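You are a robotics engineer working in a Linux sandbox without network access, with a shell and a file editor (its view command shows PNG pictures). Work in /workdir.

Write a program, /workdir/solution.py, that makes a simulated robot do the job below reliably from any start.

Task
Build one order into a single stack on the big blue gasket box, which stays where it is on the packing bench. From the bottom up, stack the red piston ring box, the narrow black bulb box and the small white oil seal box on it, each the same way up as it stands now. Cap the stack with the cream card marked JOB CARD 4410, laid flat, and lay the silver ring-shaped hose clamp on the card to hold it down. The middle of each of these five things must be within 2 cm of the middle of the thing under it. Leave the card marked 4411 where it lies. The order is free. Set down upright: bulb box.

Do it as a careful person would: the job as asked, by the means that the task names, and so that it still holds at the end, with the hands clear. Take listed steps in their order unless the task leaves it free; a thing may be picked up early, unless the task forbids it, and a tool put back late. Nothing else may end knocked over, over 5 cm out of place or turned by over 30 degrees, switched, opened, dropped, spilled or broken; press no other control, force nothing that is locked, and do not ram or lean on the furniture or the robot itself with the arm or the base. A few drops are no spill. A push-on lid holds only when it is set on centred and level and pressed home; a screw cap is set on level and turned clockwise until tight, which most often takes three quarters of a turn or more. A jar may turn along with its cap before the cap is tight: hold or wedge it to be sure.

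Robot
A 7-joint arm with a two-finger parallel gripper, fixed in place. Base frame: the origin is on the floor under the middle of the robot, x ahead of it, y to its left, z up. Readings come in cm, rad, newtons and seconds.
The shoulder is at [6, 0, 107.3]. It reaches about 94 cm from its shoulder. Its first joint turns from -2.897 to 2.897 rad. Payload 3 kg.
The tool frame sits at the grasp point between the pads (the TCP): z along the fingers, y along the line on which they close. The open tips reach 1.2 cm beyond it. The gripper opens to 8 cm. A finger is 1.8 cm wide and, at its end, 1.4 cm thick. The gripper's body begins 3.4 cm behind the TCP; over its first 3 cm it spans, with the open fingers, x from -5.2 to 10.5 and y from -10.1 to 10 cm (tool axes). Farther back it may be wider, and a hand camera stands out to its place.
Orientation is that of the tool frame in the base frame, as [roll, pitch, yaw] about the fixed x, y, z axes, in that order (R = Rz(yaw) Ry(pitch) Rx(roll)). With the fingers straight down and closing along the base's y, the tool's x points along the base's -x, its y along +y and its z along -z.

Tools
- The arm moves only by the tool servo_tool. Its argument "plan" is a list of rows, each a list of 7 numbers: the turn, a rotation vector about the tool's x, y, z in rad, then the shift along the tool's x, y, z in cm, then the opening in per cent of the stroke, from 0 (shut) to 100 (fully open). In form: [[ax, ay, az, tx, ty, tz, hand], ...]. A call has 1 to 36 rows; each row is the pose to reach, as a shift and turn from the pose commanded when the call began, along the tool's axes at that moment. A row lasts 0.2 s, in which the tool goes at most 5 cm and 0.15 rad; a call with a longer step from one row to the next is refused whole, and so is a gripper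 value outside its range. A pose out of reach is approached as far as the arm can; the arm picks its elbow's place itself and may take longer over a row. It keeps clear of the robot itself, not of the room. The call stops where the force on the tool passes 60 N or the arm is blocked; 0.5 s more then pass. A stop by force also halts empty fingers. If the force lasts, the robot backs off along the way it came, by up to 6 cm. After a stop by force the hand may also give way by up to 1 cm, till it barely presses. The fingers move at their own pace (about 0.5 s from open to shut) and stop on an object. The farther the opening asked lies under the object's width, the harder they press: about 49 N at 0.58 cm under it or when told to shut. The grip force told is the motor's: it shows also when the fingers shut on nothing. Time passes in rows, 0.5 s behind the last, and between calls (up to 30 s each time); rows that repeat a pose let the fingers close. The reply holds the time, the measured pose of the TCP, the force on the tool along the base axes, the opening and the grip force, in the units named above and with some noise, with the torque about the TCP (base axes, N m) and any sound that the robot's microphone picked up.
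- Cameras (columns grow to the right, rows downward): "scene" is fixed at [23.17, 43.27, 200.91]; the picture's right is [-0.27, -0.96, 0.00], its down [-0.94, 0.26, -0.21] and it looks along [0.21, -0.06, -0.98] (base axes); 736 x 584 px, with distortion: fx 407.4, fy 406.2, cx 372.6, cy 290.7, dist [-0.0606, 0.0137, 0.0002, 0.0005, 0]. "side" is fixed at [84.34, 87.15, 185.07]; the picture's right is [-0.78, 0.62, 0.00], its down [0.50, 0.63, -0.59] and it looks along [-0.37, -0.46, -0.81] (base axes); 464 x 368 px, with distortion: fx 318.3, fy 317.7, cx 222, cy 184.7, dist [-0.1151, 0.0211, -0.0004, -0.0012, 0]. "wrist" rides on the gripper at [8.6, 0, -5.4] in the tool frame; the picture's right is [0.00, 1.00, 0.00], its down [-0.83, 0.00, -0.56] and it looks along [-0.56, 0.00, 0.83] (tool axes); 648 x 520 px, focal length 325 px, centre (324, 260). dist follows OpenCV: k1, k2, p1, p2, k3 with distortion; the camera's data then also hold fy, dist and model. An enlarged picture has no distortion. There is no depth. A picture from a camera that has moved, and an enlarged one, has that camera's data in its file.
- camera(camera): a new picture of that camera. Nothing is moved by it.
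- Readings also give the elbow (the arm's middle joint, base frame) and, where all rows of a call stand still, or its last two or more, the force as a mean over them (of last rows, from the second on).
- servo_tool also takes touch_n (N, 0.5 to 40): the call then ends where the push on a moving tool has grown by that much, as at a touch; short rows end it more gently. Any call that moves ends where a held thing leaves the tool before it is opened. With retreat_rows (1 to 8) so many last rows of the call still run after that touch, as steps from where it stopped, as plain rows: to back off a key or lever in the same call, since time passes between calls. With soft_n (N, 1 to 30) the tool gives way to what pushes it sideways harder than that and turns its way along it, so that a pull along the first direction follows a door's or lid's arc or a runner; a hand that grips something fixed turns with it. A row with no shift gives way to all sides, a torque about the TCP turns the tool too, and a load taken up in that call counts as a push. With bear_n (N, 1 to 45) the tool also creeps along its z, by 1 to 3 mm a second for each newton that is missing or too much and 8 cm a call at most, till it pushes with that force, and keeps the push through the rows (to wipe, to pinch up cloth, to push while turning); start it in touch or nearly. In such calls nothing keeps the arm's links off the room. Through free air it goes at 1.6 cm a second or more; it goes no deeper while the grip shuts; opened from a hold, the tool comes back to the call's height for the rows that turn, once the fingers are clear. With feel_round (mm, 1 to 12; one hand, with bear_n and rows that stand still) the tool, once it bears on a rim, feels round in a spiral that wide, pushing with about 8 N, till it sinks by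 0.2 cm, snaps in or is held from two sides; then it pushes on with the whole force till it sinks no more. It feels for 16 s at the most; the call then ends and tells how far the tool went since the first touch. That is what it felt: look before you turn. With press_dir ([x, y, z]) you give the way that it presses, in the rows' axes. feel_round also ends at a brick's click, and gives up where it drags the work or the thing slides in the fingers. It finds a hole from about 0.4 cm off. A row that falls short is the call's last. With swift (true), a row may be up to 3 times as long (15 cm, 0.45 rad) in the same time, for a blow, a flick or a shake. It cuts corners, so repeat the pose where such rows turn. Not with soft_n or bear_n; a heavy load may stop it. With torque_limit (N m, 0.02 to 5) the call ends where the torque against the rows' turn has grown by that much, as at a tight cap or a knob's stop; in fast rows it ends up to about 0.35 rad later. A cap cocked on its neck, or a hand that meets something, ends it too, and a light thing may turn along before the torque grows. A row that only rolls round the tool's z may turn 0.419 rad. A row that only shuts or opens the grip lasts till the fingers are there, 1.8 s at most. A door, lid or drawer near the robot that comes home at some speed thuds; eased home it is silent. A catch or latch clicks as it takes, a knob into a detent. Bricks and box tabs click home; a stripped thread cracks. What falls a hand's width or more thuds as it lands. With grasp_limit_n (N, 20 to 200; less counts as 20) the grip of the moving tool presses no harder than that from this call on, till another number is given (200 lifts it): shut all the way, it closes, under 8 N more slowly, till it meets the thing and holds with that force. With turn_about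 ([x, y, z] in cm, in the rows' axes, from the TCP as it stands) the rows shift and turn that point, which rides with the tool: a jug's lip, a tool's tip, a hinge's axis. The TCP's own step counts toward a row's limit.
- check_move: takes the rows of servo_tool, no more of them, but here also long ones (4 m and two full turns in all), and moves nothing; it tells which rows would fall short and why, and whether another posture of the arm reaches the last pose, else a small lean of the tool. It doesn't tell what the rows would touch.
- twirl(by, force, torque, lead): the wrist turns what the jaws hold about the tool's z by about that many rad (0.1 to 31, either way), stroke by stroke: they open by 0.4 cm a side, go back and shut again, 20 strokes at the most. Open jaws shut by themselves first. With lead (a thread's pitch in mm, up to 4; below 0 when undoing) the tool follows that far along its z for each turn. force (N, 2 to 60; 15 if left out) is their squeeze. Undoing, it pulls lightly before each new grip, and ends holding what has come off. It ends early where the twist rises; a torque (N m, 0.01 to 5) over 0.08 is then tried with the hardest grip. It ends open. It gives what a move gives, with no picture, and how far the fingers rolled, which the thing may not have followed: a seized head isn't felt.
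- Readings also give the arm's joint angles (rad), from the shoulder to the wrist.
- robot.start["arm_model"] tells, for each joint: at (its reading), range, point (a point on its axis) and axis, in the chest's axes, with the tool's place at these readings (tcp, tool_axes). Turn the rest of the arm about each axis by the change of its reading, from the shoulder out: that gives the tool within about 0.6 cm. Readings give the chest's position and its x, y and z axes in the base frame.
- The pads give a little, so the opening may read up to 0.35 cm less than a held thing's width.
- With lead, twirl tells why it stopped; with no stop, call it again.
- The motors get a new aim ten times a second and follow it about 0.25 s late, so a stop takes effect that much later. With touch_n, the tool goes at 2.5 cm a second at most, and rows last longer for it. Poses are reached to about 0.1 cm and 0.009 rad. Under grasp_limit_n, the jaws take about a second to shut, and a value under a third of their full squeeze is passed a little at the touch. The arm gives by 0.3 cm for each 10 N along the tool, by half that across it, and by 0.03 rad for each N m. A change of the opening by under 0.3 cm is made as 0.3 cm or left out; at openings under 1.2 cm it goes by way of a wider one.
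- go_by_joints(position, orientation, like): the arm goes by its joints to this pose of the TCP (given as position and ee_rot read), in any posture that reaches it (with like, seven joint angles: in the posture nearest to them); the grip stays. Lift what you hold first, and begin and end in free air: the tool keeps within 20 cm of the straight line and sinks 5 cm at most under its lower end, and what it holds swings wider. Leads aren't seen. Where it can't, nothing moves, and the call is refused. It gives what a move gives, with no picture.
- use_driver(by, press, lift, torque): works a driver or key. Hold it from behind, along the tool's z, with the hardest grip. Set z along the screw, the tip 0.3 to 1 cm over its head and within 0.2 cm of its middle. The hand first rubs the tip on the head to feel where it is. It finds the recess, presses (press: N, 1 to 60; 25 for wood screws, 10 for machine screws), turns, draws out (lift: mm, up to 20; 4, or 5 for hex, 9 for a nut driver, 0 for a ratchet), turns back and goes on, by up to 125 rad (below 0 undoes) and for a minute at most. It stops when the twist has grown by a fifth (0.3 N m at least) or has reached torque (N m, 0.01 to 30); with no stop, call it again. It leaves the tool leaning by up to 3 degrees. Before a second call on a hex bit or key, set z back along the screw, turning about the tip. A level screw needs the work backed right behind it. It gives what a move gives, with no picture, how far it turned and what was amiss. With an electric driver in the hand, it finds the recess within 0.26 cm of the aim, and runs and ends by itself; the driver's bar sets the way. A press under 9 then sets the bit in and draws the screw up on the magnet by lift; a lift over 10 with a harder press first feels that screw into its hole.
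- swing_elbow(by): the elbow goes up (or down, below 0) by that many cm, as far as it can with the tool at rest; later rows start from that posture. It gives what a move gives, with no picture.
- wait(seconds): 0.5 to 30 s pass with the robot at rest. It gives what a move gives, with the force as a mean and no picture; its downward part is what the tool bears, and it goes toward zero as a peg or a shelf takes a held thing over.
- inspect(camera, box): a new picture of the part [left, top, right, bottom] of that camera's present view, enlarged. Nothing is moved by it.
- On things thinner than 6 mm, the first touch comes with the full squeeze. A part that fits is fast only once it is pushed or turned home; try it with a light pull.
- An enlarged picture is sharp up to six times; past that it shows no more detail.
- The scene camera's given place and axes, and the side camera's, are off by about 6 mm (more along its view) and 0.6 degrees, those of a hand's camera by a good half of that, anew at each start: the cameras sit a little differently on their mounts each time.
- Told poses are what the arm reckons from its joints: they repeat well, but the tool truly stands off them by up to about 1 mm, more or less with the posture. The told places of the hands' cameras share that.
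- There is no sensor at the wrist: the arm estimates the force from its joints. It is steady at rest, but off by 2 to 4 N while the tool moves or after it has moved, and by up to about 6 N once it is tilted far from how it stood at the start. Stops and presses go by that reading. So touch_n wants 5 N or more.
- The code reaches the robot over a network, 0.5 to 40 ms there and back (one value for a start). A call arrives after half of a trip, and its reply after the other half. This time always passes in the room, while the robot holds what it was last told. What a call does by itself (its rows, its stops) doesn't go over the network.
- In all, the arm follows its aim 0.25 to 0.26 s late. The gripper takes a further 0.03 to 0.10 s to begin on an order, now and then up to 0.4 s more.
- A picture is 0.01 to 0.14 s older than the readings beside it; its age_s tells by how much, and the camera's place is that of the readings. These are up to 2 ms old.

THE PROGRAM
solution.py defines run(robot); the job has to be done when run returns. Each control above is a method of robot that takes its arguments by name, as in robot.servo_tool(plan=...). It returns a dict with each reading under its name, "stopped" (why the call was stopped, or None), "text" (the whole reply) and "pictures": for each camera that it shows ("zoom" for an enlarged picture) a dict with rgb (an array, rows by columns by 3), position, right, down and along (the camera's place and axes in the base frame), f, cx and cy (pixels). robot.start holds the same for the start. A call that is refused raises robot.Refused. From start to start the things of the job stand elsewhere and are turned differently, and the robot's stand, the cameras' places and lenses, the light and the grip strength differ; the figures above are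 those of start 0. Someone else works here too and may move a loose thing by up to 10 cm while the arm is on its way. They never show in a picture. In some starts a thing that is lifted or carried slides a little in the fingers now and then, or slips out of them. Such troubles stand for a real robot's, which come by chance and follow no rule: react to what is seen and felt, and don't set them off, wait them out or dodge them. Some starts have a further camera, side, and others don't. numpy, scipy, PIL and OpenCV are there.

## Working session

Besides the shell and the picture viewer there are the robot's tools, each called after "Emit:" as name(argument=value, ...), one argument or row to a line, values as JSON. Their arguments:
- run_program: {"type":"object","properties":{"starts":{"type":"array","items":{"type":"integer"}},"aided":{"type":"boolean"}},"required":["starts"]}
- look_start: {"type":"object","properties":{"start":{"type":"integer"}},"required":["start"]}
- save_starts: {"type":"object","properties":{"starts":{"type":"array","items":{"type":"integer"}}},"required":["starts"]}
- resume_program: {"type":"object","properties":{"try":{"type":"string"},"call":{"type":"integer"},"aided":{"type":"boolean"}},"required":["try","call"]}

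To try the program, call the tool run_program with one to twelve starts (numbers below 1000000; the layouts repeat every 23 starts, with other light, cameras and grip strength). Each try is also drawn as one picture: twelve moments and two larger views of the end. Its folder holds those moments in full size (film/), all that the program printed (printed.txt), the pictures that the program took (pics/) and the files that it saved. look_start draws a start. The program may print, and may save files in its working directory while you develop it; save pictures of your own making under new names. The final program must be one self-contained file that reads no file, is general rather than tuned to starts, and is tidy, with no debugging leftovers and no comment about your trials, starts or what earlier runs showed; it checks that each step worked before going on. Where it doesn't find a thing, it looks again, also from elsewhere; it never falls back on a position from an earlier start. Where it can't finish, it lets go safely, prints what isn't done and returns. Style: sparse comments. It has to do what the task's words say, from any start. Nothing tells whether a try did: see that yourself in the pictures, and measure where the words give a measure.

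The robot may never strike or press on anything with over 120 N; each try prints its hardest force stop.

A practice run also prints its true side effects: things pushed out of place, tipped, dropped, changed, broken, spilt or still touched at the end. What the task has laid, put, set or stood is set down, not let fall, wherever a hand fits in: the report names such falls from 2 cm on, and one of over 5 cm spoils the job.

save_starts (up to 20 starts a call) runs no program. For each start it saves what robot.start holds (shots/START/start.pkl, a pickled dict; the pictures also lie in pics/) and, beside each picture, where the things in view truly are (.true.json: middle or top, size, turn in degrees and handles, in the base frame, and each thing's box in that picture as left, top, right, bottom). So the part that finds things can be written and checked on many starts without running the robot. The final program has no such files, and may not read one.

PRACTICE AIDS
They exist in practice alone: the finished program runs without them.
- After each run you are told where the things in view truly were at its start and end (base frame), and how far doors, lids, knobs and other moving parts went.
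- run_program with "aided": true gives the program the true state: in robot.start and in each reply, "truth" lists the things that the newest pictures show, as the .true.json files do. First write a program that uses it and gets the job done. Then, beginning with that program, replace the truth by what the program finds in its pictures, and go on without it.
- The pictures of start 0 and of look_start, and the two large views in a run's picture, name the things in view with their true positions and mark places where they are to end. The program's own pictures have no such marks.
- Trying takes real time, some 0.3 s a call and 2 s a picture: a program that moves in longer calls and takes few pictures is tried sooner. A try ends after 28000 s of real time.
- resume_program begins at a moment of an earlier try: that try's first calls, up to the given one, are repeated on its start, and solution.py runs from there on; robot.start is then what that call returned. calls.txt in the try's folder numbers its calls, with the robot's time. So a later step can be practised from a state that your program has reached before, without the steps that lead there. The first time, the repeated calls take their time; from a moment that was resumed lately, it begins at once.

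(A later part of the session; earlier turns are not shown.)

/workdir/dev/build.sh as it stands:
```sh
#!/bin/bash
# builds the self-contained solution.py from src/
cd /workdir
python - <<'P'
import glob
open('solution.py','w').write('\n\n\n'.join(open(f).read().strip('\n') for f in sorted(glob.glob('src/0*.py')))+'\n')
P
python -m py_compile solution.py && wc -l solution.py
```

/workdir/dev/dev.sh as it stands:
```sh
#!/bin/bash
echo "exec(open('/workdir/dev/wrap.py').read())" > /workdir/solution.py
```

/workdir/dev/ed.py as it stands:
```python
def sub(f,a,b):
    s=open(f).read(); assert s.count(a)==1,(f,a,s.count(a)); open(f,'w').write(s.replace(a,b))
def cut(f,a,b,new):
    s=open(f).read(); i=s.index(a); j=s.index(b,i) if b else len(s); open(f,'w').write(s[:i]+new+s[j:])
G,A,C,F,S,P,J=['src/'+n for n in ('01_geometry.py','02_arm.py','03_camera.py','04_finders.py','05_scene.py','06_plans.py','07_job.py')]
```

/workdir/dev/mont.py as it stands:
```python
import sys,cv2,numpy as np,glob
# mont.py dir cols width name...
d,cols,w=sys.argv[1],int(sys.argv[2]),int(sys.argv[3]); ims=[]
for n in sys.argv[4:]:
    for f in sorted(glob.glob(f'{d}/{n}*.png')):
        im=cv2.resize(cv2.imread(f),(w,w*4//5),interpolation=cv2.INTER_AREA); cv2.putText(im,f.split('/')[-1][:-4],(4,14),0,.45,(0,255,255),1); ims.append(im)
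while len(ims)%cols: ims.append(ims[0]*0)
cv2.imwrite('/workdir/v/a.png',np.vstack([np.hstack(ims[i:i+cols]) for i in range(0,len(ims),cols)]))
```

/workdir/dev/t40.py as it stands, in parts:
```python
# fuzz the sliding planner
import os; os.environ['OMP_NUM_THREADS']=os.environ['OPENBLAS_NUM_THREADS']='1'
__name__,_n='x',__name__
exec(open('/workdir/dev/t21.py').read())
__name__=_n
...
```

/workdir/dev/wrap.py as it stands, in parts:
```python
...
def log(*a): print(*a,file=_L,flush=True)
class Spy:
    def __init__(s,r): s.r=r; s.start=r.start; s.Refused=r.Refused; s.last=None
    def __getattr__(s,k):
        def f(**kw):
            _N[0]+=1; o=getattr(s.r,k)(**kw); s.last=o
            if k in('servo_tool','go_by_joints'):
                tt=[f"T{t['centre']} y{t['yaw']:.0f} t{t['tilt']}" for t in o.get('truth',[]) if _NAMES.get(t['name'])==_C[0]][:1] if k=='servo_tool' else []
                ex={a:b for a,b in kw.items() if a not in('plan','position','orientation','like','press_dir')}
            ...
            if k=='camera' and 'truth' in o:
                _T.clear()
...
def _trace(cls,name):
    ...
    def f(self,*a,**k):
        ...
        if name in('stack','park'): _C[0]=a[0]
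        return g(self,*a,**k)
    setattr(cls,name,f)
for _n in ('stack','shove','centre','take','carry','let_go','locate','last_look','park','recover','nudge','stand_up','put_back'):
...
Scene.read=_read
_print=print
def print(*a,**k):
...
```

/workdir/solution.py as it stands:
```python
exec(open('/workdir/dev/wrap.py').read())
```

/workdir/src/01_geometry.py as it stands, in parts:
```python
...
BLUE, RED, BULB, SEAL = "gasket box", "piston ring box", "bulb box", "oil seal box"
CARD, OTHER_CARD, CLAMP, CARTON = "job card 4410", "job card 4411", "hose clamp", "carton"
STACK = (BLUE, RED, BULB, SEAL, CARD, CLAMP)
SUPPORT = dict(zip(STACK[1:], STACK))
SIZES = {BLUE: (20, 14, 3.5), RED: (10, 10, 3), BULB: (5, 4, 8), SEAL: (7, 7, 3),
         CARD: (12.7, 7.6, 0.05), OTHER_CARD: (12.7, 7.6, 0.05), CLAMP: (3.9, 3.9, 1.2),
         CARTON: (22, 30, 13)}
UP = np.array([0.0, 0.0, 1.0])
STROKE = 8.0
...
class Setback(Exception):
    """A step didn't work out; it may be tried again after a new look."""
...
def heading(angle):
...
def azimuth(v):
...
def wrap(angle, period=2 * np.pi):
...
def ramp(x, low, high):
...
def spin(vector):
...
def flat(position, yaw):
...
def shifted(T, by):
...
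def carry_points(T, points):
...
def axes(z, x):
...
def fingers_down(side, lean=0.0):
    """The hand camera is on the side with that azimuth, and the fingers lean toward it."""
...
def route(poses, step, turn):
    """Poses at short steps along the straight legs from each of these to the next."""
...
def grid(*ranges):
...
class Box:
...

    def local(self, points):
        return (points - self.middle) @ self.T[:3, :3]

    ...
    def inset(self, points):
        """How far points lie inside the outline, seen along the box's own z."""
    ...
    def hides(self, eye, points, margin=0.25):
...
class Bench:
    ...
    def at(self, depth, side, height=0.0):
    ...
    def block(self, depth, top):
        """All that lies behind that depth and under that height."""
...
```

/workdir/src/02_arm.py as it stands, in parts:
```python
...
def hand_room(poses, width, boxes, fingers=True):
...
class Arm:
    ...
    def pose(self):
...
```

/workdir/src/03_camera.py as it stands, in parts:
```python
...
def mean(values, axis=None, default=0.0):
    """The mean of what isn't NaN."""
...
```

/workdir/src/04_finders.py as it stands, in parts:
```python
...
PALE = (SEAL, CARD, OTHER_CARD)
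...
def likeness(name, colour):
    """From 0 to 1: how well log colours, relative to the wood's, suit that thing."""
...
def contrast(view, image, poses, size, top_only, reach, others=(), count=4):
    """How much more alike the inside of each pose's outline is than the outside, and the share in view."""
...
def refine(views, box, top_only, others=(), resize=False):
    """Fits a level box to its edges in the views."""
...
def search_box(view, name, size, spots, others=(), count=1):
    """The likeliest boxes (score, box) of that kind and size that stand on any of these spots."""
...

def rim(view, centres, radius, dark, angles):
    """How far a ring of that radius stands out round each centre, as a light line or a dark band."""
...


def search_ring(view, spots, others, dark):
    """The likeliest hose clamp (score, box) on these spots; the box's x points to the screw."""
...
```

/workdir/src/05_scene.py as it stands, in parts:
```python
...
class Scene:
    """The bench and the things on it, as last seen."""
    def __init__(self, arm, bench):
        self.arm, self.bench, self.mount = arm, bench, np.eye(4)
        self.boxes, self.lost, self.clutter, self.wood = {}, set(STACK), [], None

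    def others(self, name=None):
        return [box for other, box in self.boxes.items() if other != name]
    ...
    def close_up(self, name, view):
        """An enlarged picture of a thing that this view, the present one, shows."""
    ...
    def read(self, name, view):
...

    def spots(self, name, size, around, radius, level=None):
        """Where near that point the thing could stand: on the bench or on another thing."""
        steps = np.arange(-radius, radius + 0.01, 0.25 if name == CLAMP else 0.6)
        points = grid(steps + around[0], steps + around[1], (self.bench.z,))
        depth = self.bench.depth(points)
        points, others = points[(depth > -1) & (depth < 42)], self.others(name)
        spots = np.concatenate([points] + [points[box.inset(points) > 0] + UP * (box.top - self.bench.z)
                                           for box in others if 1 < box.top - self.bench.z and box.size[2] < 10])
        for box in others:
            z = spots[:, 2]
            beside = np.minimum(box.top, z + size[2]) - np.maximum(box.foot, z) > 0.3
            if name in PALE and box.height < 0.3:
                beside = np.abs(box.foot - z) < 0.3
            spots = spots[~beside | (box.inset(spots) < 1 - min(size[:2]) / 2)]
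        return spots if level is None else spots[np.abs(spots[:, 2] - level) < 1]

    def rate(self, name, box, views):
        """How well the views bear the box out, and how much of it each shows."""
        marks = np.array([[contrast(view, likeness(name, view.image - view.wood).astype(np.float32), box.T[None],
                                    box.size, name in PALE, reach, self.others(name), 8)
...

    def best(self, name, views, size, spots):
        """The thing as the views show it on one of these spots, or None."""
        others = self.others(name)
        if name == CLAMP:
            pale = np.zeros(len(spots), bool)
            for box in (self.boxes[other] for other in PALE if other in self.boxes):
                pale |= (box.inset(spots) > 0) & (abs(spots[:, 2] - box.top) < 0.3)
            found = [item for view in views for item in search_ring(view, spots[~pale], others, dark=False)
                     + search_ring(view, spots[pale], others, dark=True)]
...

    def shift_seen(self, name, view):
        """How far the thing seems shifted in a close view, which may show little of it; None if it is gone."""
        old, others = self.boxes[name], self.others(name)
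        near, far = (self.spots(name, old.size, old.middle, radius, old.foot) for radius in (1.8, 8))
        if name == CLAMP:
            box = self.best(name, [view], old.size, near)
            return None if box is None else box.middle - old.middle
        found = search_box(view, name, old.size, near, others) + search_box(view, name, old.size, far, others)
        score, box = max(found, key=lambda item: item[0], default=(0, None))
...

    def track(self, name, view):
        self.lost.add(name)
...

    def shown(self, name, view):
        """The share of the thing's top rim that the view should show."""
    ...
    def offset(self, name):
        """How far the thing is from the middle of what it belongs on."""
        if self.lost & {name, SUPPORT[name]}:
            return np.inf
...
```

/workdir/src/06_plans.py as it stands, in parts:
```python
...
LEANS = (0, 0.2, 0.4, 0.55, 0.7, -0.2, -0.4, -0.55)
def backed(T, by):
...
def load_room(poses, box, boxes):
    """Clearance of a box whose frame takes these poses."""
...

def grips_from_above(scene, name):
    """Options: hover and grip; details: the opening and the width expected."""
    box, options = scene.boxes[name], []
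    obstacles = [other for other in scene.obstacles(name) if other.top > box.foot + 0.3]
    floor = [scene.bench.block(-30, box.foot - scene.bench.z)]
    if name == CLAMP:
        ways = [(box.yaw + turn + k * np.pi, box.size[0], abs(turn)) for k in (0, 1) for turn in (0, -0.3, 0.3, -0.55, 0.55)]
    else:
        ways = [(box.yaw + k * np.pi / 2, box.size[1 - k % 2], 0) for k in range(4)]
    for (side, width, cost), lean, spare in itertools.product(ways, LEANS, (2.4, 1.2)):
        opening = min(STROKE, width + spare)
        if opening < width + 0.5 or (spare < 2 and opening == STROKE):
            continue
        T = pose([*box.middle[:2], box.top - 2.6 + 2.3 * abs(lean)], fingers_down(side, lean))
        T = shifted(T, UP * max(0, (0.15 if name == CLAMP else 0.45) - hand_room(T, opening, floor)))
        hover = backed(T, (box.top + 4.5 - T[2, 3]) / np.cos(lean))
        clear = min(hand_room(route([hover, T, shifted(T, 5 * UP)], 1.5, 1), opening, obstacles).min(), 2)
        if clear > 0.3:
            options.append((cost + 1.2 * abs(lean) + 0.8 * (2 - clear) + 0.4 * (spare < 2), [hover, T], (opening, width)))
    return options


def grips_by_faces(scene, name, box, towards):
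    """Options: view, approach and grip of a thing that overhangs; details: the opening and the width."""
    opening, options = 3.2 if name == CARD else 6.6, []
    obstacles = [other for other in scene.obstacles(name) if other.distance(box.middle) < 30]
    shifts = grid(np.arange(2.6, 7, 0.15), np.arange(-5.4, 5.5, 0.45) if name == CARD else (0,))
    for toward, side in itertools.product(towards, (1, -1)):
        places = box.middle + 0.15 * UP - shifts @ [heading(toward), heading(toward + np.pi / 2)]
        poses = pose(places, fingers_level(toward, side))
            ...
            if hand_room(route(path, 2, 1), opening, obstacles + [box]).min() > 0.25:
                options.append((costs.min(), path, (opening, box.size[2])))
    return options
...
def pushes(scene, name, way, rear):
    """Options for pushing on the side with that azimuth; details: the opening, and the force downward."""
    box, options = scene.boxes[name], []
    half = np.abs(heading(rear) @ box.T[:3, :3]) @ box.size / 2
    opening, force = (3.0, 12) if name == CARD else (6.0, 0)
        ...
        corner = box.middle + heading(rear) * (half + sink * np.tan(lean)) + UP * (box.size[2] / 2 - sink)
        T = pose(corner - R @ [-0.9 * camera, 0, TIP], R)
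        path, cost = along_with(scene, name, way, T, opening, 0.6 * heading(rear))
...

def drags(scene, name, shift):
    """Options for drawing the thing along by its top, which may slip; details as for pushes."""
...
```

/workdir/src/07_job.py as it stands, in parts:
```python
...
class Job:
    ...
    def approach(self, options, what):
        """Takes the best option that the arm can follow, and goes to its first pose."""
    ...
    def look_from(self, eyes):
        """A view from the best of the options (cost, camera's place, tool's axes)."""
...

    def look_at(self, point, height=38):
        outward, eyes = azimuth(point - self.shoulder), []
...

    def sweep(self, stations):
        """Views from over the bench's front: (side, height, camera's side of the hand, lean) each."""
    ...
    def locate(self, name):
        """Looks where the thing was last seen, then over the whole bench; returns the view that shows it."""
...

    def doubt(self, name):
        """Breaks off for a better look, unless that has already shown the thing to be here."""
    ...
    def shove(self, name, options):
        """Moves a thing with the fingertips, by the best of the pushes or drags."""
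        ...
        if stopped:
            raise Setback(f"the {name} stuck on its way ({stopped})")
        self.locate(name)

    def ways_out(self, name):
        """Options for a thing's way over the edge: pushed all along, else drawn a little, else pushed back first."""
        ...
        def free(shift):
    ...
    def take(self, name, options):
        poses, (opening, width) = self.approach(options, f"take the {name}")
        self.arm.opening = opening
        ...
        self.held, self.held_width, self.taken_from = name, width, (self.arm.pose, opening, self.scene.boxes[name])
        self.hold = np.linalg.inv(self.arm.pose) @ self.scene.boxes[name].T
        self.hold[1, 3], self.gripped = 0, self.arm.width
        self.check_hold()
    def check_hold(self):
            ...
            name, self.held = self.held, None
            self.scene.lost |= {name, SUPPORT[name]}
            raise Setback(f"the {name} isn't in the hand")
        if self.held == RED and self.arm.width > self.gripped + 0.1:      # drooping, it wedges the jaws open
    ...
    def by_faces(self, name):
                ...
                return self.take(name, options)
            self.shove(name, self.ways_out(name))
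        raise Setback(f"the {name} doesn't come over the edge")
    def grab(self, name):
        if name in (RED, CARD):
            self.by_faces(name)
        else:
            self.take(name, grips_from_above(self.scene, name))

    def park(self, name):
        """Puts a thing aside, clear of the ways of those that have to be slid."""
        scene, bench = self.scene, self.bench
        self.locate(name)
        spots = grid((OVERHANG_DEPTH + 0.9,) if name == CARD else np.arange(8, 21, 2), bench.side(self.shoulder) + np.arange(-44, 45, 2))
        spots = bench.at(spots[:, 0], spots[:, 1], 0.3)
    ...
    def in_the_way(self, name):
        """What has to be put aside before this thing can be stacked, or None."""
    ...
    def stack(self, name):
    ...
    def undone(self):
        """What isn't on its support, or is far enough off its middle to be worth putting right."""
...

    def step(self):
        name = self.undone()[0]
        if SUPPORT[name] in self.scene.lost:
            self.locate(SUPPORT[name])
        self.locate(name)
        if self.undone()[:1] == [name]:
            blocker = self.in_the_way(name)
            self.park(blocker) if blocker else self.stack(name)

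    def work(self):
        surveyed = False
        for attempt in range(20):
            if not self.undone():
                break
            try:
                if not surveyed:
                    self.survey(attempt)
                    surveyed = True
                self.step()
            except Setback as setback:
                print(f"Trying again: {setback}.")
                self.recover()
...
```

View /workdir/v/a.png

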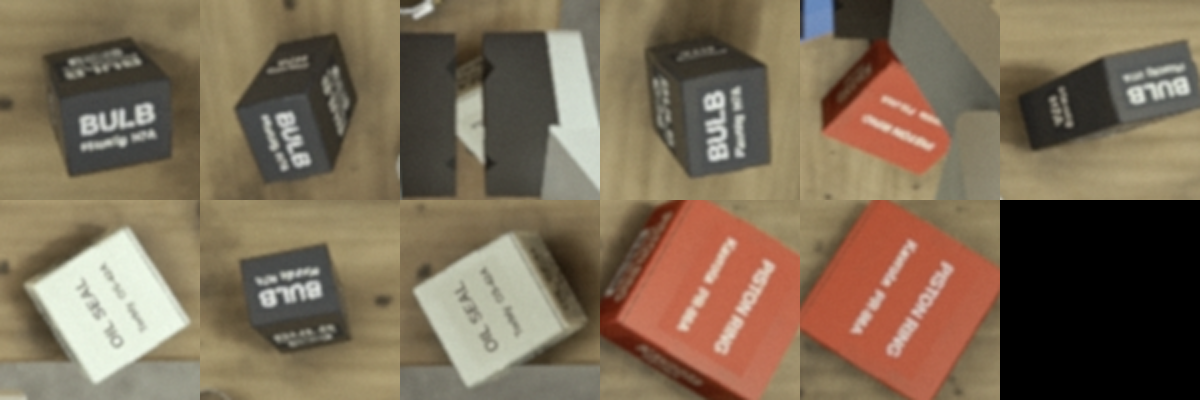

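```bash
cd /workdir && dev/build.sh && cp solution.py dev/solution_v2.py && rm -rf dev/src_v2 && cp -r src dev/src_v2 && dev/dev.sh && python - <<'E'
import sys; sys.path.insert(0,'dev')
from ed import *
sub(G,'''    def local(self, points):''','''    def stood(self, up):
        """The same box, with the axis that lies nearest to that direction as its z."""
        along = up @ self.T[:3, :3]
        k = np.abs(along).argmax()
        R = axes(self.T[:3, k] * np.sign(along[k]), self.T[:3, (k + 1) % 3])
        return Box(pose(self.middle, R), np.roll(self.size, 2 - k))

    def local(self, points):''')
sub(F,'''def rim(view, centres''','''def free_fit(views, name, box, others):
    """The likeliest box (score, box) near this one, free to rise and tilt."""
    images = [likeness(name, view.image - view.wood).astype(np.float32) for view in views]
    random, best = np.random.default_rng(0), box.T
    for spread in np.geomspace(1.2, 0.05, 14):
        moves = np.r_[np.zeros((1, 6)), random.normal(0, spread, (500, 6))]
        poses, scores = best @ pose(moves[:, :3], spin(moves[:, 3:] * 2 / max(box.size))), 0
        for (view, image), reach in itertools.product(zip(views, images), (0.1 + spread / 2, 0.3 + spread)):
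            score, share = contrast(view, image, poses, box.size, name in PALE, reach, others, 6)
            scores = scores + score * ramp(share, 0.2, 0.6)
        best = poses[scores.argmax()]
    return scores.max(), Box(best, box.size).stood(UP)


def print_share(view, box, others):
    """The share of the box's top that fine strokes cover, or None if too little of it is seen."""
    x, y = (np.arange(-0.4 * s, 0.4 * s, 0.05) for s in box.size[:2])
    points = carry_points(box.T, grid(x, y, (box.size[2] / 2,))).reshape(len(x), len(y), 3)
    face = view.at(points)[..., 1]
    seen = np.isfinite(face) & ~np.any([other.hides(view.eye, points + 0.3 * UP) for other in others], 0)
    face = cv2.GaussianBlur(np.nan_to_num(face, nan=mean(face)), (0, 0), 1)
    strokes = np.max([cv2.morphologyEx(face, kind, np.ones((11, 11))) for kind in (cv2.MORPH_TOPHAT, cv2.MORPH_BLACKHAT)], 0)
    return np.mean(strokes[seen] > 0.25) if seen.mean() > 0.7 else None


def rim(view, centres''')
sub(S,'''        self.boxes, self.lost, self.clutter, self.wood = {}, set(STACK), [], None
''','''        self.boxes, self.lost, self.clutter, self.wood = {}, set(STACK), [], None
        self.tumbled = {}       # things that may not be upright, and the way their tops face
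''')
cut(S,'''    def spots(self''','''    def rate(self''','''    def spots(self, name, size, around, radius, level=None):
        """Where near that point the thing could stand: on the bench or on another thing."""
        steps = np.arange(-radius, radius + 0.01, 0.25 if name == CLAMP else 0.6)
        points = grid(steps + around[0], steps + around[1], (self.bench.z,))
        depth = self.bench.depth(points)
        points, others = points[(depth > -1) & (depth < 42)], self.others(name)
        spots = np.concatenate([points] + [points[box.inset(points) > 0] + UP * (box.top - self.bench.z)
                                           for box in others if 1 < box.top - self.bench.z and box.size[2] < 10])
        overlap = 0 if name in self.tumbled else 1 - min(size[:2]) / 2
        for box in others:
            z = spots[:, 2]
            beside = np.minimum(box.top, z + size[2]) - np.maximum(box.foot, z) > 0.3
            if name in PALE and box.height < 0.3:
                spots = spots[(np.abs(box.foot - z) > 0.3) | (box.inset(spots) < 1 - min(size[:2]) / 2)]
            else:
                spots = spots[~beside | (box.inset(spots) < overlap)]
        return spots if level is None else spots[np.abs(spots[:, 2] - level) < 1]

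''')
cut(S,'''    def best(self''','''    def shift_seen''','''    def stances(self, name):
        """The sizes with which the thing may stand."""
        size = self.boxes[name].size if name in self.boxes else SIZES[name]
        return [np.roll(size, k) for k in range(3 if name in self.tumbled and name != CARD else 1)]

    def best_ring(self, views, spots):
        others, pale = self.others(CLAMP), np.zeros(len(spots), bool)
        for box in (self.boxes[other] for other in PALE if other in self.boxes):
            pale |= (box.inset(spots) > 0) & (abs(spots[:, 2] - box.top) < 0.3)
        found = [item for view in views for item in search_ring(view, spots[~pale], others, dark=False)
                 + search_ring(view, spots[pale], others, dark=True)]
        score, box = max(found, key=lambda item: item[0], default=(0, None))
        return box if score > 0.7 else None

    def best(self, name, views, *where):
        """The thing as the views show it there (as for spots), or None."""
        if name == CLAMP:
            return self.best_ring(views, self.spots(name, SIZES[name], *where))
        others, rated = self.others(name), []
        for size, view in itertools.product(self.stances(name), views):
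            for _, box in search_box(view, name, size, self.spots(name, size, *where), others, 2):
                score, shares = self.rate(name, box, views)
                if score > (0.45 if name in PALE else 0.25):
                    showing = [view for view, share in zip(views, shares) if share > 0.3]
                    rated.append((score, refine(showing, box, name in PALE, others, resize=len(showing) > 2)))
        return max(rated, key=lambda item: item[0], default=(0, None))[1]

    def find(self, name, views, *where):
        """Searches for a thing; returns whether it was found."""
        box = self.best(name, views, *where)
        if box is not None:
            self.boxes[name] = box
            self.lost.discard(name)
        return box is not None

    def fit_freely(self, name, views):
        box = self.boxes[name]
        fits = [free_fit(views, name, Box(flat([*box.middle[:2], box.foot + size[2] / 2], box.yaw + turn), size),
                         self.others(name)) for size in self.stances(name) for turn in (0, np.pi / 2)]
        self.boxes[name] = max(fits, key=lambda item: item[0])[1]

''')
sub(S,'''        near, far = (self.spots(name, old.size, old.middle, radius, old.foot) for radius in (1.8, 8))
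        if name == CLAMP:
            box = self.best(name, [view], old.size, near)
            return None if box is None else box.middle - old.middle
''','''        if name == CLAMP:
            box = self.best(name, [view], old.middle, 1.8, old.foot)
            return None if box is None else box.middle - old.middle
        near, far = (self.spots(name, old.size, old.middle, radius, old.foot) for radius in (1.8, 8))
''')
cut(S,'''    def track(self''','''    def shown''','''    def lose(self, name):
        self.lost.add(name)
        if name in (RED, BULB, SEAL, CARD):
            self.tumbled[name] = UP

    def track(self, name, view):
        """Measures a thing anew where it was, or else nearby; returns whether it was found."""
        old = self.boxes[name]
        if name not in self.tumbled and self.find(name, [view], old.middle, 1.8, old.foot):
            return True
        self.lose(name)
        return self.find(name, [view], old.middle, 14)

''')
cut(P,'def grips_from_above','def grips_by_faces','''def grips_from_above(scene, name):
    """Options: hover and grip; details: the opening and the width expected."""
    box, options = scene.boxes[name], []
    floor = [scene.bench.block(-30, box.foot - scene.bench.z)]
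    if name == CLAMP:
        ways = [(turn + k * np.pi, box.size[0], abs(turn)) for k in (0, 1) for turn in (0, -0.3, 0.3, -0.55, 0.55)]
    else:
        ways = [(k * np.pi / 2, box.size[1 - k % 2], 0) for k in range(4)]
    for (side, width, cost), lean in itertools.product(ways, LEANS):
        T = box.T @ pose(UP * (box.size[2] / 2 - 2.6 + 2.3 * abs(lean)), fingers_down(side, lean))
        T = shifted(T, UP * max(0, (0.15 if name == CLAMP else 0.45) - hand_room(T, STROKE, floor)))
        options += ways_in(scene, name, T, width, cost + 1.2 * abs(lean))
    return options


def grips_to_turn(scene, name):
    """Options as above: slanted grips on an upper edge, from which the hand can give the box a quarter turn."""
    box, up, options = scene.boxes[name], scene.tumbled[name], []
    for k, lean in itertools.product(range(4), (0.8, -0.8)):
        R = fingers_down(k * np.pi / 2, lean)
        T = box.T @ pose(np.round(-R[:, 2]) * np.maximum(box.size / 2 - 2, 0.5), R)
        turned = box.stood(box.T[:3, :2] @ -R[:2, 2])
        ground = Box(backed(turned.T, turned.size[2] / 2 + 50), (100, 100, 100))
        if (up[2] < -0.7 or up @ turned.T[:3, 2] > 0.7) and hand_room(T, STROKE, [ground, scene.bench.block(0, 0)]) > 0.3:
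            options += ways_in(scene, name, T, box.size[1 - k % 2], 0, turned)
    return options


''')
sub(P,'''def grips_from_above(scene, name):
    """Options: hover and grip; details: the opening and the width expected."""
''','''def ways_in(scene, name, T, width, cost, turned=None):
    """Options for that grip from above: hover and grip; details: the opening, the width, the box as it is to stand."""
    box, options = scene.boxes[name], []
    obstacles = [other for other in scene.obstacles(name) if other.top > box.foot + 0.3]
    hover = backed(T, (box.top + 4.5 - T[2, 3]) / max(-T[2, 2], 0.5))
    for opening in {min(STROKE, width + 2.4), min(STROKE, width + 1.2)}:
        clear = min(hand_room(route([hover, T, shifted(T, 5 * UP)], 1.5, 1), opening, obstacles).min(), 2)
        if clear > 0.3 and opening > width + 0.5:
            tight = opening < min(STROKE, width + 2)
            options.append((cost + 0.8 * (2 - clear) + 0.4 * tight, [hover, T], (opening, width, turned or box)))
    return options


def grips_from_above(scene, name):
''')
sub(P,'''    """Options as above: slanted grips on an upper edge, from which the hand can give the box a quarter turn."""''','''    """Slanted grips on an upper edge, from which a quarter turn brings the box's top upward."""''')
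sub(P,'''of a thing that overhangs; details: the opening and the width."""''','''of a thing that overhangs; details as for ways_in."""''')
sub(P,'''options.append((costs.min(), path, (opening, box.size[2])))''','''options.append((costs.min(), path, (opening, box.size[2], box.stood(scene.tumbled.get(name, UP)))))''')
cut(P,'''    half = np.abs(heading(rear)''','''        T = pose(corner - R''','''    size = box.stood(heading(rear)).size
    edge = box.middle + box.stood(heading(rear)).T[:3, 2] * size[2] / 2 + box.T[:3, 2] * box.size[2] / 2
    opening, force = (3.0, 12) if box.top < scene.bench.z + 0.5 else (6.0, 0)
    for camera, lean in itertools.product((1, -1), (0.08, 0.2, 0.3, 0.42, 0.55)):
        R, sink = fingers_down(rear + (camera < 0) * np.pi, camera * lean), min(box.height, 1.6 - lean)
        jut = max(0, -heading(rear) @ box.T[:3, 2]) * box.size[2]
        corner = edge + heading(rear) * (sink * np.tan(lean) + jut) - UP * sink
''')
sub(P,'''def drags(scene''','''def pushes_down(scene, name):
    """Options for pushing a thing off what it lies or leans on, or over onto its back, where the bench is free."""
    box, up, options = scene.boxes[name], scene.tumbled[name], []
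    rears = [azimuth(up)] if abs(up[2]) < 0.15 else box.yaw + np.arange(4) * np.pi / 2
    for rear, length in itertools.product(rears, range(4, 22, 2)):
        way = np.array([box.T, shifted(box.T, -length * heading(rear))])
        landed = shifted(way[1], UP * (scene.bench.z - box.foot))
        if load_room(landed, box, scene.others(name) + scene.clutter) > 2 and scene.bench.depth(landed[:3, 3]) > 5:
            options += [(cost + 0.3 * length, *rest) for cost, *rest in pushes(scene, name, way, rear)]
    return options


def drags(scene''')
cut(J,'''    def look_at(self''','''    def sweep''','''    def look_at(self, point, asides=(0,)):
        """A view from above the point, or shifted from there by one of the asides."""
        outward, eyes = azimuth(point - self.shoulder), []
        above = np.array([*point[:2], max(self.bench.z + 38, point[2] + 26)])
        for aside, back, turn, lean in itertools.product(asides, (0, 5, 10, 16), range(8), (0.25, 0.5, 0.75)):
            eye, R = above + aside - heading(outward) * back, fingers_down(outward + turn * np.pi / 4, lean)
            ray = (point - eye) @ R
            slant = np.arctan2(-ray[0], ray[2])
            if 0.05 < slant < 0.65 and abs(ray[1]) < 0.4 * ray[2]:
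                eyes.append((0.08 * back + abs(slant - 0.35), eye, R))
        return self.look_from(eyes)

''')
sub(J,'''    def doubt(self, name):''','''    def examine(self, name, view):
        """Sees how a thing lies that may have tumbled. Its top bears print, and its underside none."""
        scene, level = self.scene, self.scene.boxes[name]
        asides = 18 * heading(azimuth(self.shoulder - level.middle) + np.array([-1.1, 1.1]))
        scene.fit_freely(name, [view] + [self.look_at(level.middle, [aside]) for aside in asides])
        box = scene.boxes[name]
        axis = box.T[:3, np.abs(box.size - SIZES[name][2]).argmin()]
        if abs(axis[2]) > 0.7:
            view = self.look_at(box.middle)
        else:
            view = self.look_at(box.middle, [aside for aside in 28 * heading(azimuth(axis) + np.array([0, np.pi]))
                                             if aside @ heading(azimuth(box.middle - self.shoulder)) < 10])
        face = box.stood(axis * np.sign(axis @ (view.eye - box.middle)))
        share = print_share(scene.close_up(name, view), face, scene.others(name))
        up = face.T[:3, 2] * (1 if share is None or share > 0.02 else -1)
        if box.T[2, 2] > 0.985:
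            scene.settle(name, view)
        scene.tumbled[name] = up
        if up[2] > 0.985:
            del scene.tumbled[name]

    def doubt(self, name):''')
sub(S,'''    def shift_seen''','''    def settle(self, name, view):
        """Sets a thing level on what is under it."""
        box, others = self.boxes[name], self.others(name)
        levels = [self.bench.z] + [other.top for other in others if other.inset(box.middle) > 0]
        foot = min(levels, key=lambda level: abs(level - box.foot))
        box = Box(flat([*box.middle[:2], foot + box.size[2] / 2], box.yaw), box.size)
        self.boxes[name] = refine([view], box, name in PALE, others)

    def shift_seen''')
sub(J,'''        poses, (opening, width) = self.approach(options, f"take the {name}")''','''        poses, (opening, width, box) = self.approach(options, f"take the {name}")''')
sub(J,'''        self.hold = np.linalg.inv(self.arm.pose) @ self.scene.boxes[name].T
''','''        self.scene.boxes[name], self.hold = box, np.linalg.inv(self.arm.pose) @ box.T
''')
sub(J,'''            self.scene.lost |= {name, SUPPORT[name]}
''','''            self.scene.boxes[name] = Box(self.arm.pose @ self.hold, self.scene.boxes[name].size)
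            self.scene.lose(name)
            self.scene.lost.add(SUPPORT[name])
''')
sub(J,'''            self.by_faces(name)
        else:
''','''            self.by_faces(name)
        elif self.scene.tumbled.get(name, UP)[2] < 0.7:
            self.take(name, grips_to_turn(self.scene, name))
        else:
''')
sub(J,'''        scene, bench = self.scene, self.bench
        self.locate(name)
''','''        scene, bench = self.scene, self.bench
''')
sub(S,'''        if self.lost & {name, SUPPORT[name]}:''','''        if self.lost & {name, SUPPORT[name]} or name in self.tumbled:''')
cut(J,'''    def step(self)''','''    def work''','''    def step(self):
        scene, name = self.scene, self.undone()[0]
        if SUPPORT[name] in scene.lost:
            self.locate(SUPPORT[name])
        view = self.locate(name)
        if name in scene.tumbled:
            self.examine(name, view)
        if self.undone()[:1] != [name]:
            return
        blocker = self.in_the_way(name)
        if blocker:
            self.locate(blocker)
            self.park(blocker)
        elif name in scene.tumbled and name in (BULB, SEAL):
            self.park(name)
        elif name in scene.tumbled and scene.boxes[name].top > self.bench.z + SIZES[name][2] + 1:
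            self.shove(name, pushes_down(scene, name))
        else:
            self.stack(name)

''')
E
grep -n "confirm\|\.note" src/*.py dev/wrap.py; python - <<'E'
import json
print(json.load(open('/workdir/shots/0/pics/000_scene.true.json'))['things'][0])
E
```

```text
1550 solution.py
{'name': 'piston ring box', 'centre': [85.2, 9.1, 89.8], 'size': [10.0, 10.0, 3.0], 'yaw': 6.0, 'tilt': 0, 'foot_top_z': [88.3, 91.3], 'box': [406, 130, 450, 172]}
```

```bash
cd /workdir && python - <<'E'
import sys; sys.path.insert(0,'dev')
from ed import *
sub(J,'''            self.scene.boxes[name] = Box(self.arm.pose @ self.hold, self.scene.boxes[name].size)
            self.scene.lose(name)''','''            self.scene.boxes[name] = self.taken_from[2]
            self.scene.lose(name)''')
sub(S,'''            self.tumbled[name] = UP
''','''            self.tumbled.setdefault(name, UP)
''')
sub(J,'''    def examine(self, name, view):
        """Sees how a thing lies that may have tumbled. Its top bears print, and its underside none."""
        scene, level = self.scene, self.scene.boxes[name]
        asides = 18 * heading(azimuth(self.shoulder - level.middle) + np.array([-1.1, 1.1]))
        scene.fit_freely(name, [view] + [self.look_at(level.middle, [aside]) for aside in asides])
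''','''    def examine(self, name):
        """Locates a thing and, if it may have tumbled, sees how it lies: its top bears print, its underside none."""
        scene, view = self.scene, self.locate(name)
        if name not in scene.tumbled:
            return
        middle = scene.boxes[name].middle
        outward = azimuth(middle - self.shoulder)
        scene.fit_freely(name, [view] + [self.look_at(middle, [18 * heading(outward + turn)]) for turn in (-2, 2)])
''')
cut(J,'''        if abs(axis[2]) > 0.7:''','''        face = box.stood''','''        ends = [28 * way * axis * [1, 1, 0] for way in (1, -1) if way * axis @ heading(outward) < 0.35]
        view = self.look_at(box.middle, ends if abs(axis[2]) < 0.7 else [0])
''')
cut(J,'''    def step(self)''','''    def work''','''    def step(self):
        name = self.undone()[0]
        if SUPPORT[name] in self.scene.lost:
            self.locate(SUPPORT[name])
        self.examine(name)
        if self.undone()[:1] == [name]:
            blocker = self.in_the_way(name)
            if blocker:
                self.examine(blocker)
                self.park(blocker)
            elif name in self.scene.tumbled and name in (BULB, SEAL):
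                self.park(name)
            else:
                self.stack(name)

''')
sub(J,'''            raise Setback(f"the {name} stuck on its way ({stopped})")
        self.locate(name)''','''            raise Setback(f"the {name} stuck on its way ({stopped})")
        self.examine(name)''')
sub(J,'''            self.shove(name, self.ways_out(name))''','''            raised = self.scene.boxes[name].top > self.bench.z + SIZES[name][2] + 1
            self.shove(name, pushes_down(self.scene, name) if raised else self.ways_out(name))''')
sub(P,'''    box, up, options = scene.boxes[name], scene.tumbled[name], []
    rears = [azimuth(up)] if abs(up[2]) < 0.15 else box.yaw + np.arange(4) * np.pi / 2
    for rear, length in itertools.product(rears, range(4, 22, 2)):''','''    box, up, options = scene.boxes[name], scene.tumbled.get(name, UP), []
    rears = [azimuth(up)] if abs(up[2]) < 0.15 else box.yaw + np.arange(4) * np.pi / 2
    for rear, length in itertools.product(rears if box.height > 1 else [], range(4, 22, 2)):''')
W='dev/wrap.py'
sub(W,'''            _N[0]+=1; o=getattr''','''            if k=='servo_tool' and _D.get('now') and len(kw['plan'])>8:
                _D['now']=False; P=kw['plan']; r=int(_R.integers(len(P)//4,len(P)-2)); kw['plan']=P[:r]+[p[:6]+[100] for p in P[r:r+2]]; log('!! DROP row',r,'of',len(P))
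            _N[0]+=1; o=getattr''')
sub(W,'''class Spy:''','''import os
_R=np.random.default_rng(); _D={'names':open('/workdir/dev/drop.txt').read().split() if os.path.exists('/workdir/dev/drop.txt') else []}
class Spy:''')
sub(W,'''        return g(self,*a,**k)
''','''        if name=='carry':
            key=self.held.split()[0]; _D['now']=key in _D['names']
            if _D['now']: _D['names'].remove(key)
        return g(self,*a,**k)
''')
sub(W,'''_print=print''','''_ff=Scene.fit_freely
def _fit(self,name,views):
    t0=time.time(); _ff(self,name,views); b=self.boxes[name]; t=_T.get(name)
    log('   FIT',name,b.middle,b.size,'tilt',round(np.degrees(np.arccos(b.T[2,2]))),'truth',t and (t['centre'],t['tilt']),f'{time.time()-t0:.0f}s')
Scene.fit_freely=_fit
_ps=print_share
def print_share(view,box,others):
    r=_ps(view,box,others); log('   PRINT',r,box.T[:3,2]); cv2.imwrite(f'face{_N[0]}.png',cv2.resize((np.exp(view.image)-12)[...,::-1],(200,200))); return r
_print=print''')
E
echo "piston bulb oil" > dev/drop.txt; cat dev/lg.sh; cat > dev/tl.sh <<'E'
#!/bin/bash
# tl.sh run : story of a try
grep "^!!\|^>>\|FIT\|PRINT\|^park\|^stack\|^shove\|Error\|line \|SEE.*NONE" /workdir/runs/$1/log.txt | sed 's/  */ /g; s/Trying again: //; s/piston ring box/red/; s/oil seal box/seal/; s/bulb box/bulb/; s/job card 4410/card/; s/hose clamp/clamp/; s/\([0-9]\.[0-9][0-9][0-9]\)[0-9]*/\1/' | grep -v "cut short (out of" | cut -c1-130 | uniq -c | sed 's/^ *1 //' | tail -n +${3:-1} | head -${2:-40}
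E
chmod +x dev/tl.sh
```

```text
#!/bin/bash
# lg.sh run from_pattern count [skip]
sed -n "/$2/,\$p" /workdir/runs/$1/log.txt | sed 's/  */ /g; s/\[ /[/g; s/ \]/]/g; s/\. / /g; s/\.\]/]/g; s/, /,/g; s/ servo//; s/ t=[0-9]*//; s/stopped in //' | grep -v "go_by\|view$" | tail -n +$((${4:-0}+1)) | head -$3 | cut -c1-160
```

Emit:
run_program(
  starts=[128,130,131],
  aided=true,
)

```text
start 128: the program ran to its end; ended at 563 s after 374 calls; force stops 0; side effects: ring box was dropped, not set down; seal box was dropped, not set down; bulb box was dropped, not set down; piston ring box was let fall 6 cm into its place; picture: runs/058_start128/film.png
truly, at the start (base frame, cm): piston ring box middle [79.1, 11.9, 89.4], turned 37.0 degrees; gasket set box middle [52.3, 30.3, 89.6], turned -38.0 degrees; bulb box middle [22.6, 65.9, 91.9], turned 142.0 degrees; oil seal box middle [32.8, 49.0, 89.4], turned -163.0 degrees; job card middle [17.3, 74.3, 87.9], turned -43.0 degrees; hose clamp middle [29.4, 71.9, 88.5], turned 149.0 degrees
truly, at the end (base frame, cm): piston ring box middle [53.1, 30.3, 92.8], turned 83.0 degrees; gasket set box middle [52.3, 30.3, 89.6], turned -38.0 degrees; bulb box middle [53.0, 30.4, 98.3], turned 134.0 degrees; oil seal box middle [52.9, 30.3, 103.8], turned 159.0 degrees; job card middle [52.9, 30.3, 105.3], turned -48.0 degrees; hose clamp middle [52.7, 30.5, 106.0], turned 149.0 degrees
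truly, parts that move: packing bench top centre drawer slides from 0 (shut) to 400 (open) mm: 0 at the start, 0 to 0 on the way, 0 at the end; label printer print button slides from 0 (shut) to 6 (open) mm: -0 at the start, -0 to -0 on the way, -0 at the end; label printer lid turns from 0 (shut) to 95 (open) degrees: -0 at the start, -0 to -0 on the way, -0 at the end; parcel scale platform slides from -1 (shut) to 8 (open) mm: -0 at the start, -0 to -0 on the way, -0 at the end; packing bench top right drawer slides from 0 (shut) to 400 (open) mm: 0 at the start, 0 to 0 on the way, 0 at the end; packing bench top left drawer slides from 0 (shut) to 400 (open) mm: 0 at the start, 0 to 0 on the way, 0 at the end
Trying again: the piston ring box isn't in the hand.
[ WARN:0@186.159] global loadsave.cpp:1063 imwrite_ Unsupported depth image for selected encoder is fallbacked to CV_8U.
Trying again: a move was cut short (out of reach).
Trying again: a move was cut short (out of reach).
Trying again: the hose clamp seems to have been moved.

start 130: the program ran to its end; ended at 838 s after 501 calls; force stops 0; side effects: seal box was dropped, not set down; bulb box was dropped, not set down; picture: runs/058_start130/film.png
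truly, at the start (base frame, cm): piston ring box middle [92.9, 17.8, 89.3], turned -57.0 degrees; gasket set box middle [59.0, 40.0, 89.6], turned -96.0 degrees; bulb box middle [38.8, 67.3, 91.8], turned -57.0 degrees; oil seal box middle [37.6, 54.5, 89.3], turned -141.0 degrees; job card middle [26.3, 74.4, 87.9], turned -43.0 degrees; hose clamp middle [46.4, 64.1, 88.4], turned 135.0 degrees
truly, at the end (base frame, cm): piston ring box middle [58.6, 40.0, 92.8], turned -11.0 degrees; gasket set box middle [59.0, 40.0, 89.6], turned -96.0 degrees; bulb box middle [58.7, 40.1, 98.3], turned 172.0 degrees; oil seal box middle [58.7, 40.0, 103.8], turned 158.0 degrees; job card middle [58.7, 40.0, 105.4], turned -45.0 degrees; hose clamp middle [58.4, 40.1, 106.0], turned 139.0 degrees; shipping box middle [65.4, 67.9, 94.3], turned -43.0 degrees
truly, parts that move: label printer print button slides from 0 (shut) to 6 (open) mm: -0 at the start, -0 to -0 on the way, -0 at the end; label printer lid turns from 0 (shut) to 95 (open) degrees: -0 at the start, -0 to -0 on the way, -0 at the end; parcel scale platform slides from -1 (shut) to 8 (open) mm: -0 at the start, -0 to -0 on the way, -0 at the end; packing bench top centre drawer slides from 0 (shut) to 400 (open) mm: 0 at the start, 0 to 0 on the way, 0 at the end; packing bench middle centre drawer slides from 0 (shut) to 400 (open) mm: 0 at the start, 0 to 0 on the way, 0 at the end; packing bench top left drawer slides from 0 (shut) to 400 (open) mm: 0 at the start, 0 to 0 on the way, 0 at the end
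Trying again: the piston ring box droops in the fingers.
Trying again: a move was cut short (out of reach).
[ WARN:0@422.193] global loadsave.cpp:1063 imwrite_ Unsupported depth image for selected encoder is fallbacked to CV_8U.
Trying again: no way to take the bulb box.
Trying again: no way to take the bulb box.
Trying again: no way to take the bulb box.
Trying again: no way to take the bulb box.
Trying again: no way to take the bulb box.
Trying again: a move was cut short (out of reach).

start 131: the program ran to its end; ended at 635 s after 403 calls; force stops 0; side effects: bulb box was dropped, not set down; seal box was dropped, not set down; picture: runs/058_start131/film.png
truly, at the start (base frame, cm): piston ring box middle [85.4, 28.4, 89.1], turned 51.0 degrees; gasket set box middle [65.1, 33.0, 89.4], turned -120.0 degrees; bulb box middle [26.6, 70.7, 91.6], turned -44.0 degrees; oil seal box middle [41.9, 61.3, 89.1], turned -21.0 degrees; job card middle [27.9, 79.2, 87.6], turned -43.0 degrees; hose clamp middle [21.2, 75.6, 88.2], turned 5.0 degrees
truly, at the end (base frame, cm): piston ring box middle [65.7, 33.2, 92.6], turned 106.0 degrees; gasket set box middle [65.1, 33.2, 89.4], turned -120.0 degrees; bulb box middle [65.6, 33.2, 98.1], turned -57.0 degrees; oil seal box middle [65.6, 33.2, 103.6], turned -22.0 degrees; job card middle [65.7, 33.2, 105.1], turned -43.0 degrees; hose clamp middle [66.1, 33.3, 105.8], turned 5.0 degrees
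truly, parts that move: label printer print button slides from 0 (shut) to 6 (open) mm: -0 at the start, -0 to -0 on the way, -0 at the end; label printer lid turns from 0 (shut) to 95 (open) degrees: -0 at the start, -0 to -0 on the way, -0 at the end; packing bench top centre drawer slides from 0 (shut) to 400 (open) mm: 0 at the start, 0 to 0 on the way, 0 at the end; packing bench top left drawer slides from 0 (shut) to 400 (open) mm: 0 at the start, 0 to 0 on the way, 0 at the end
Trying again: a move was cut short (out of reach).
[ WARN:0@236.108] global loadsave.cpp:1063 imwrite_ Unsupported depth image for selected encoder is fallbacked to CV_8U.
Trying again: the bulb box isn't in the hand.
Trying again: a move was cut short (out of reach).
```

```bash
cd /workdir && sed -i 's/\[...,::-1\],(200,200)))/[...,::-1],(200,200)).clip(0,255).astype(np.uint8))/' dev/wrap.py; for s in 128 130 131; do echo == $s; dev/tl.sh 058_start$s 50 | grep -v "^stack\|^shove"; done; python dev/mont.py runs 8 150 '058*/face*.png'
```

```text
== 128
!! DROP row 16 of 19
>> the red isn't in the hand.
 SEE red NONE truth ([53.2, 31.3, 92.8], 83.0, 0)
 FIT red [53.15 31.38 92.68] [10. 10. 3.] tilt 1 truth ([53.2, 31.3, 92.8], 0) 13s
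 PRINT 0.141 [-0. -0.02 1. ]
!! DROP row 7 of 25
 FIT bulb [28.01 58.66 91.81] [4.92 3.95 8. ] tilt 1 truth ([28.1, 58.6, 91.9], 0) 14s
 PRINT 0.433 [ 0.01 -0.01 1. ]
!! DROP row 13 of 20
 FIT seal [40.34 41.6 89.35] [6.97 6.96 3. ] tilt 2 truth ([40.5, 41.5, 89.4], 0) 6s
 PRINT 0.164 [ 0.02 -0.02 1. ]
 SEE clamp NONE truth ([30.0, 66.3, 88.5], 148.0, 0)
>> the clamp seems to have been moved.
 SEE clamp NONE truth ([30.0, 66.3, 88.5], 148.0, 0)
== 130
      3 shove red
>> the red droops in the fingers.
!! DROP row 13 of 20
 SEE bulb NONE truth ([44.4, 47.9, 89.8], -95.0, 90)
 SEE clamp NONE truth ([46.1, 57.3, 88.5], 138.0, 0)
 SEE bulb NONE truth ([44.4, 47.9, 89.8], -95.0, 90)
 FIT bulb [44.13 47.87 90.44] [8. 4.9 3.92] tilt 9 truth ([44.4, 47.9, 89.8], 90) 14s
 PRINT 0.432 [-0.98 0.08 0.15]
park bulb
>> no way to take the bulb.
 FIT bulb [44.2 47.82 90.19] [8. 4.9 3.92] tilt 9 truth ([44.4, 47.9, 89.8], 90) 14s
 PRINT 0.382 [-0.99 0.07 0.15]
park bulb
>> no way to take the bulb.
 FIT bulb [44.16 47.82 90.37] [8. 4.9 3.92] tilt 10 truth ([44.4, 47.9, 89.8], 90) 14s
 PRINT 0.417 [-0.98 0.08 0.16]
park bulb
>> no way to take the bulb.
 FIT bulb [44.18 47.85 90.25] [8. 4.9 3.92] tilt 10 truth ([44.4, 47.9, 89.8], 90) 14s
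 PRINT 0.379 [-0.98 0.07 0.16]
park bulb
>> no way to take the bulb.
 FIT bulb [44.18 47.79 90.18] [8. 4.9 3.92] tilt 9 truth ([44.4, 47.9, 89.8], 90) 14s
 PRINT 0.370 [-0.99 0.07 0.15]
park bulb
>> no way to take the bulb.
 FIT bulb [44.21 47.8 90.34] [8. 4.9 3.92] tilt 11 truth ([44.4, 47.9, 89.8], 90) 14s
 PRINT 0.411 [-0.98 0.1 0.16]
park bulb
 FIT bulb [72. 21.4 91.78] [4.9 3.92 8. ] tilt 1 truth ([72.1, 21.4, 91.8], 0) 14s
 PRINT 0.396 [ 0.01 -0.01 1. ]
!! DROP row 9 of 20
 FIT seal [43.06 50.67 89.42] [6.97 6.94 3. ] tilt 0 truth ([43.1, 50.8, 89.3], 0) 6s
 PRINT 0.167 [-0. -0. 1.]
== 131
      2 shove red
!! DROP row 15 of 19
 FIT red [66.77 29.15 92.5 ] [ 9.98 10. 3. ] tilt 1 truth ([66.8, 29.2, 92.6], 0) 13s
 PRINT 0.144 [ 0. -0.02 1. ]
!! DROP row 18 of 26
>> the bulb isn't in the hand.
 SEE bulb NONE truth ([51.6, 46.1, 91.6], -56.0, 0)
 FIT bulb [51.59 46.04 91.44] [5. 4. 8.] tilt 1 truth ([51.6, 46.1, 91.6], 0) 15s
 PRINT 0.425 [-0.01 0.01 1. ]
!! DROP row 6 of 24
 FIT seal [40.26 58.7 89.07] [7. 7.01 3. ] tilt 2 truth ([40.3, 58.8, 89.1], 0) 7s
 PRINT 0.158 [0. 0.04 1. ]
park clampTraceback (most recent call last):
  File "/workdir/dev/mont.py", line 8, in <module>
    cv2.imwrite('/workdir/v/a.png',np.vstack([np.hstack(ims[i:i+cols]) for i in range(0,len(ims),cols)]))
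                                   ~~~~~~~~~^^^^^^^^^^^^^^^^^^^^^^^^^^^^^^^^^^^^^^^^^^^^^^^^^^^^^^^^^^^^
    return _nx.concatenate(arrs, 0, dtype=dtype, casting=casting)
           ~~~~~~~~~~~~~~~^^^^^^^^^^^^^^^^^^^^^^^^^^^^^^^^^^^^^^^
ValueError: need at least one array to concatenate
```

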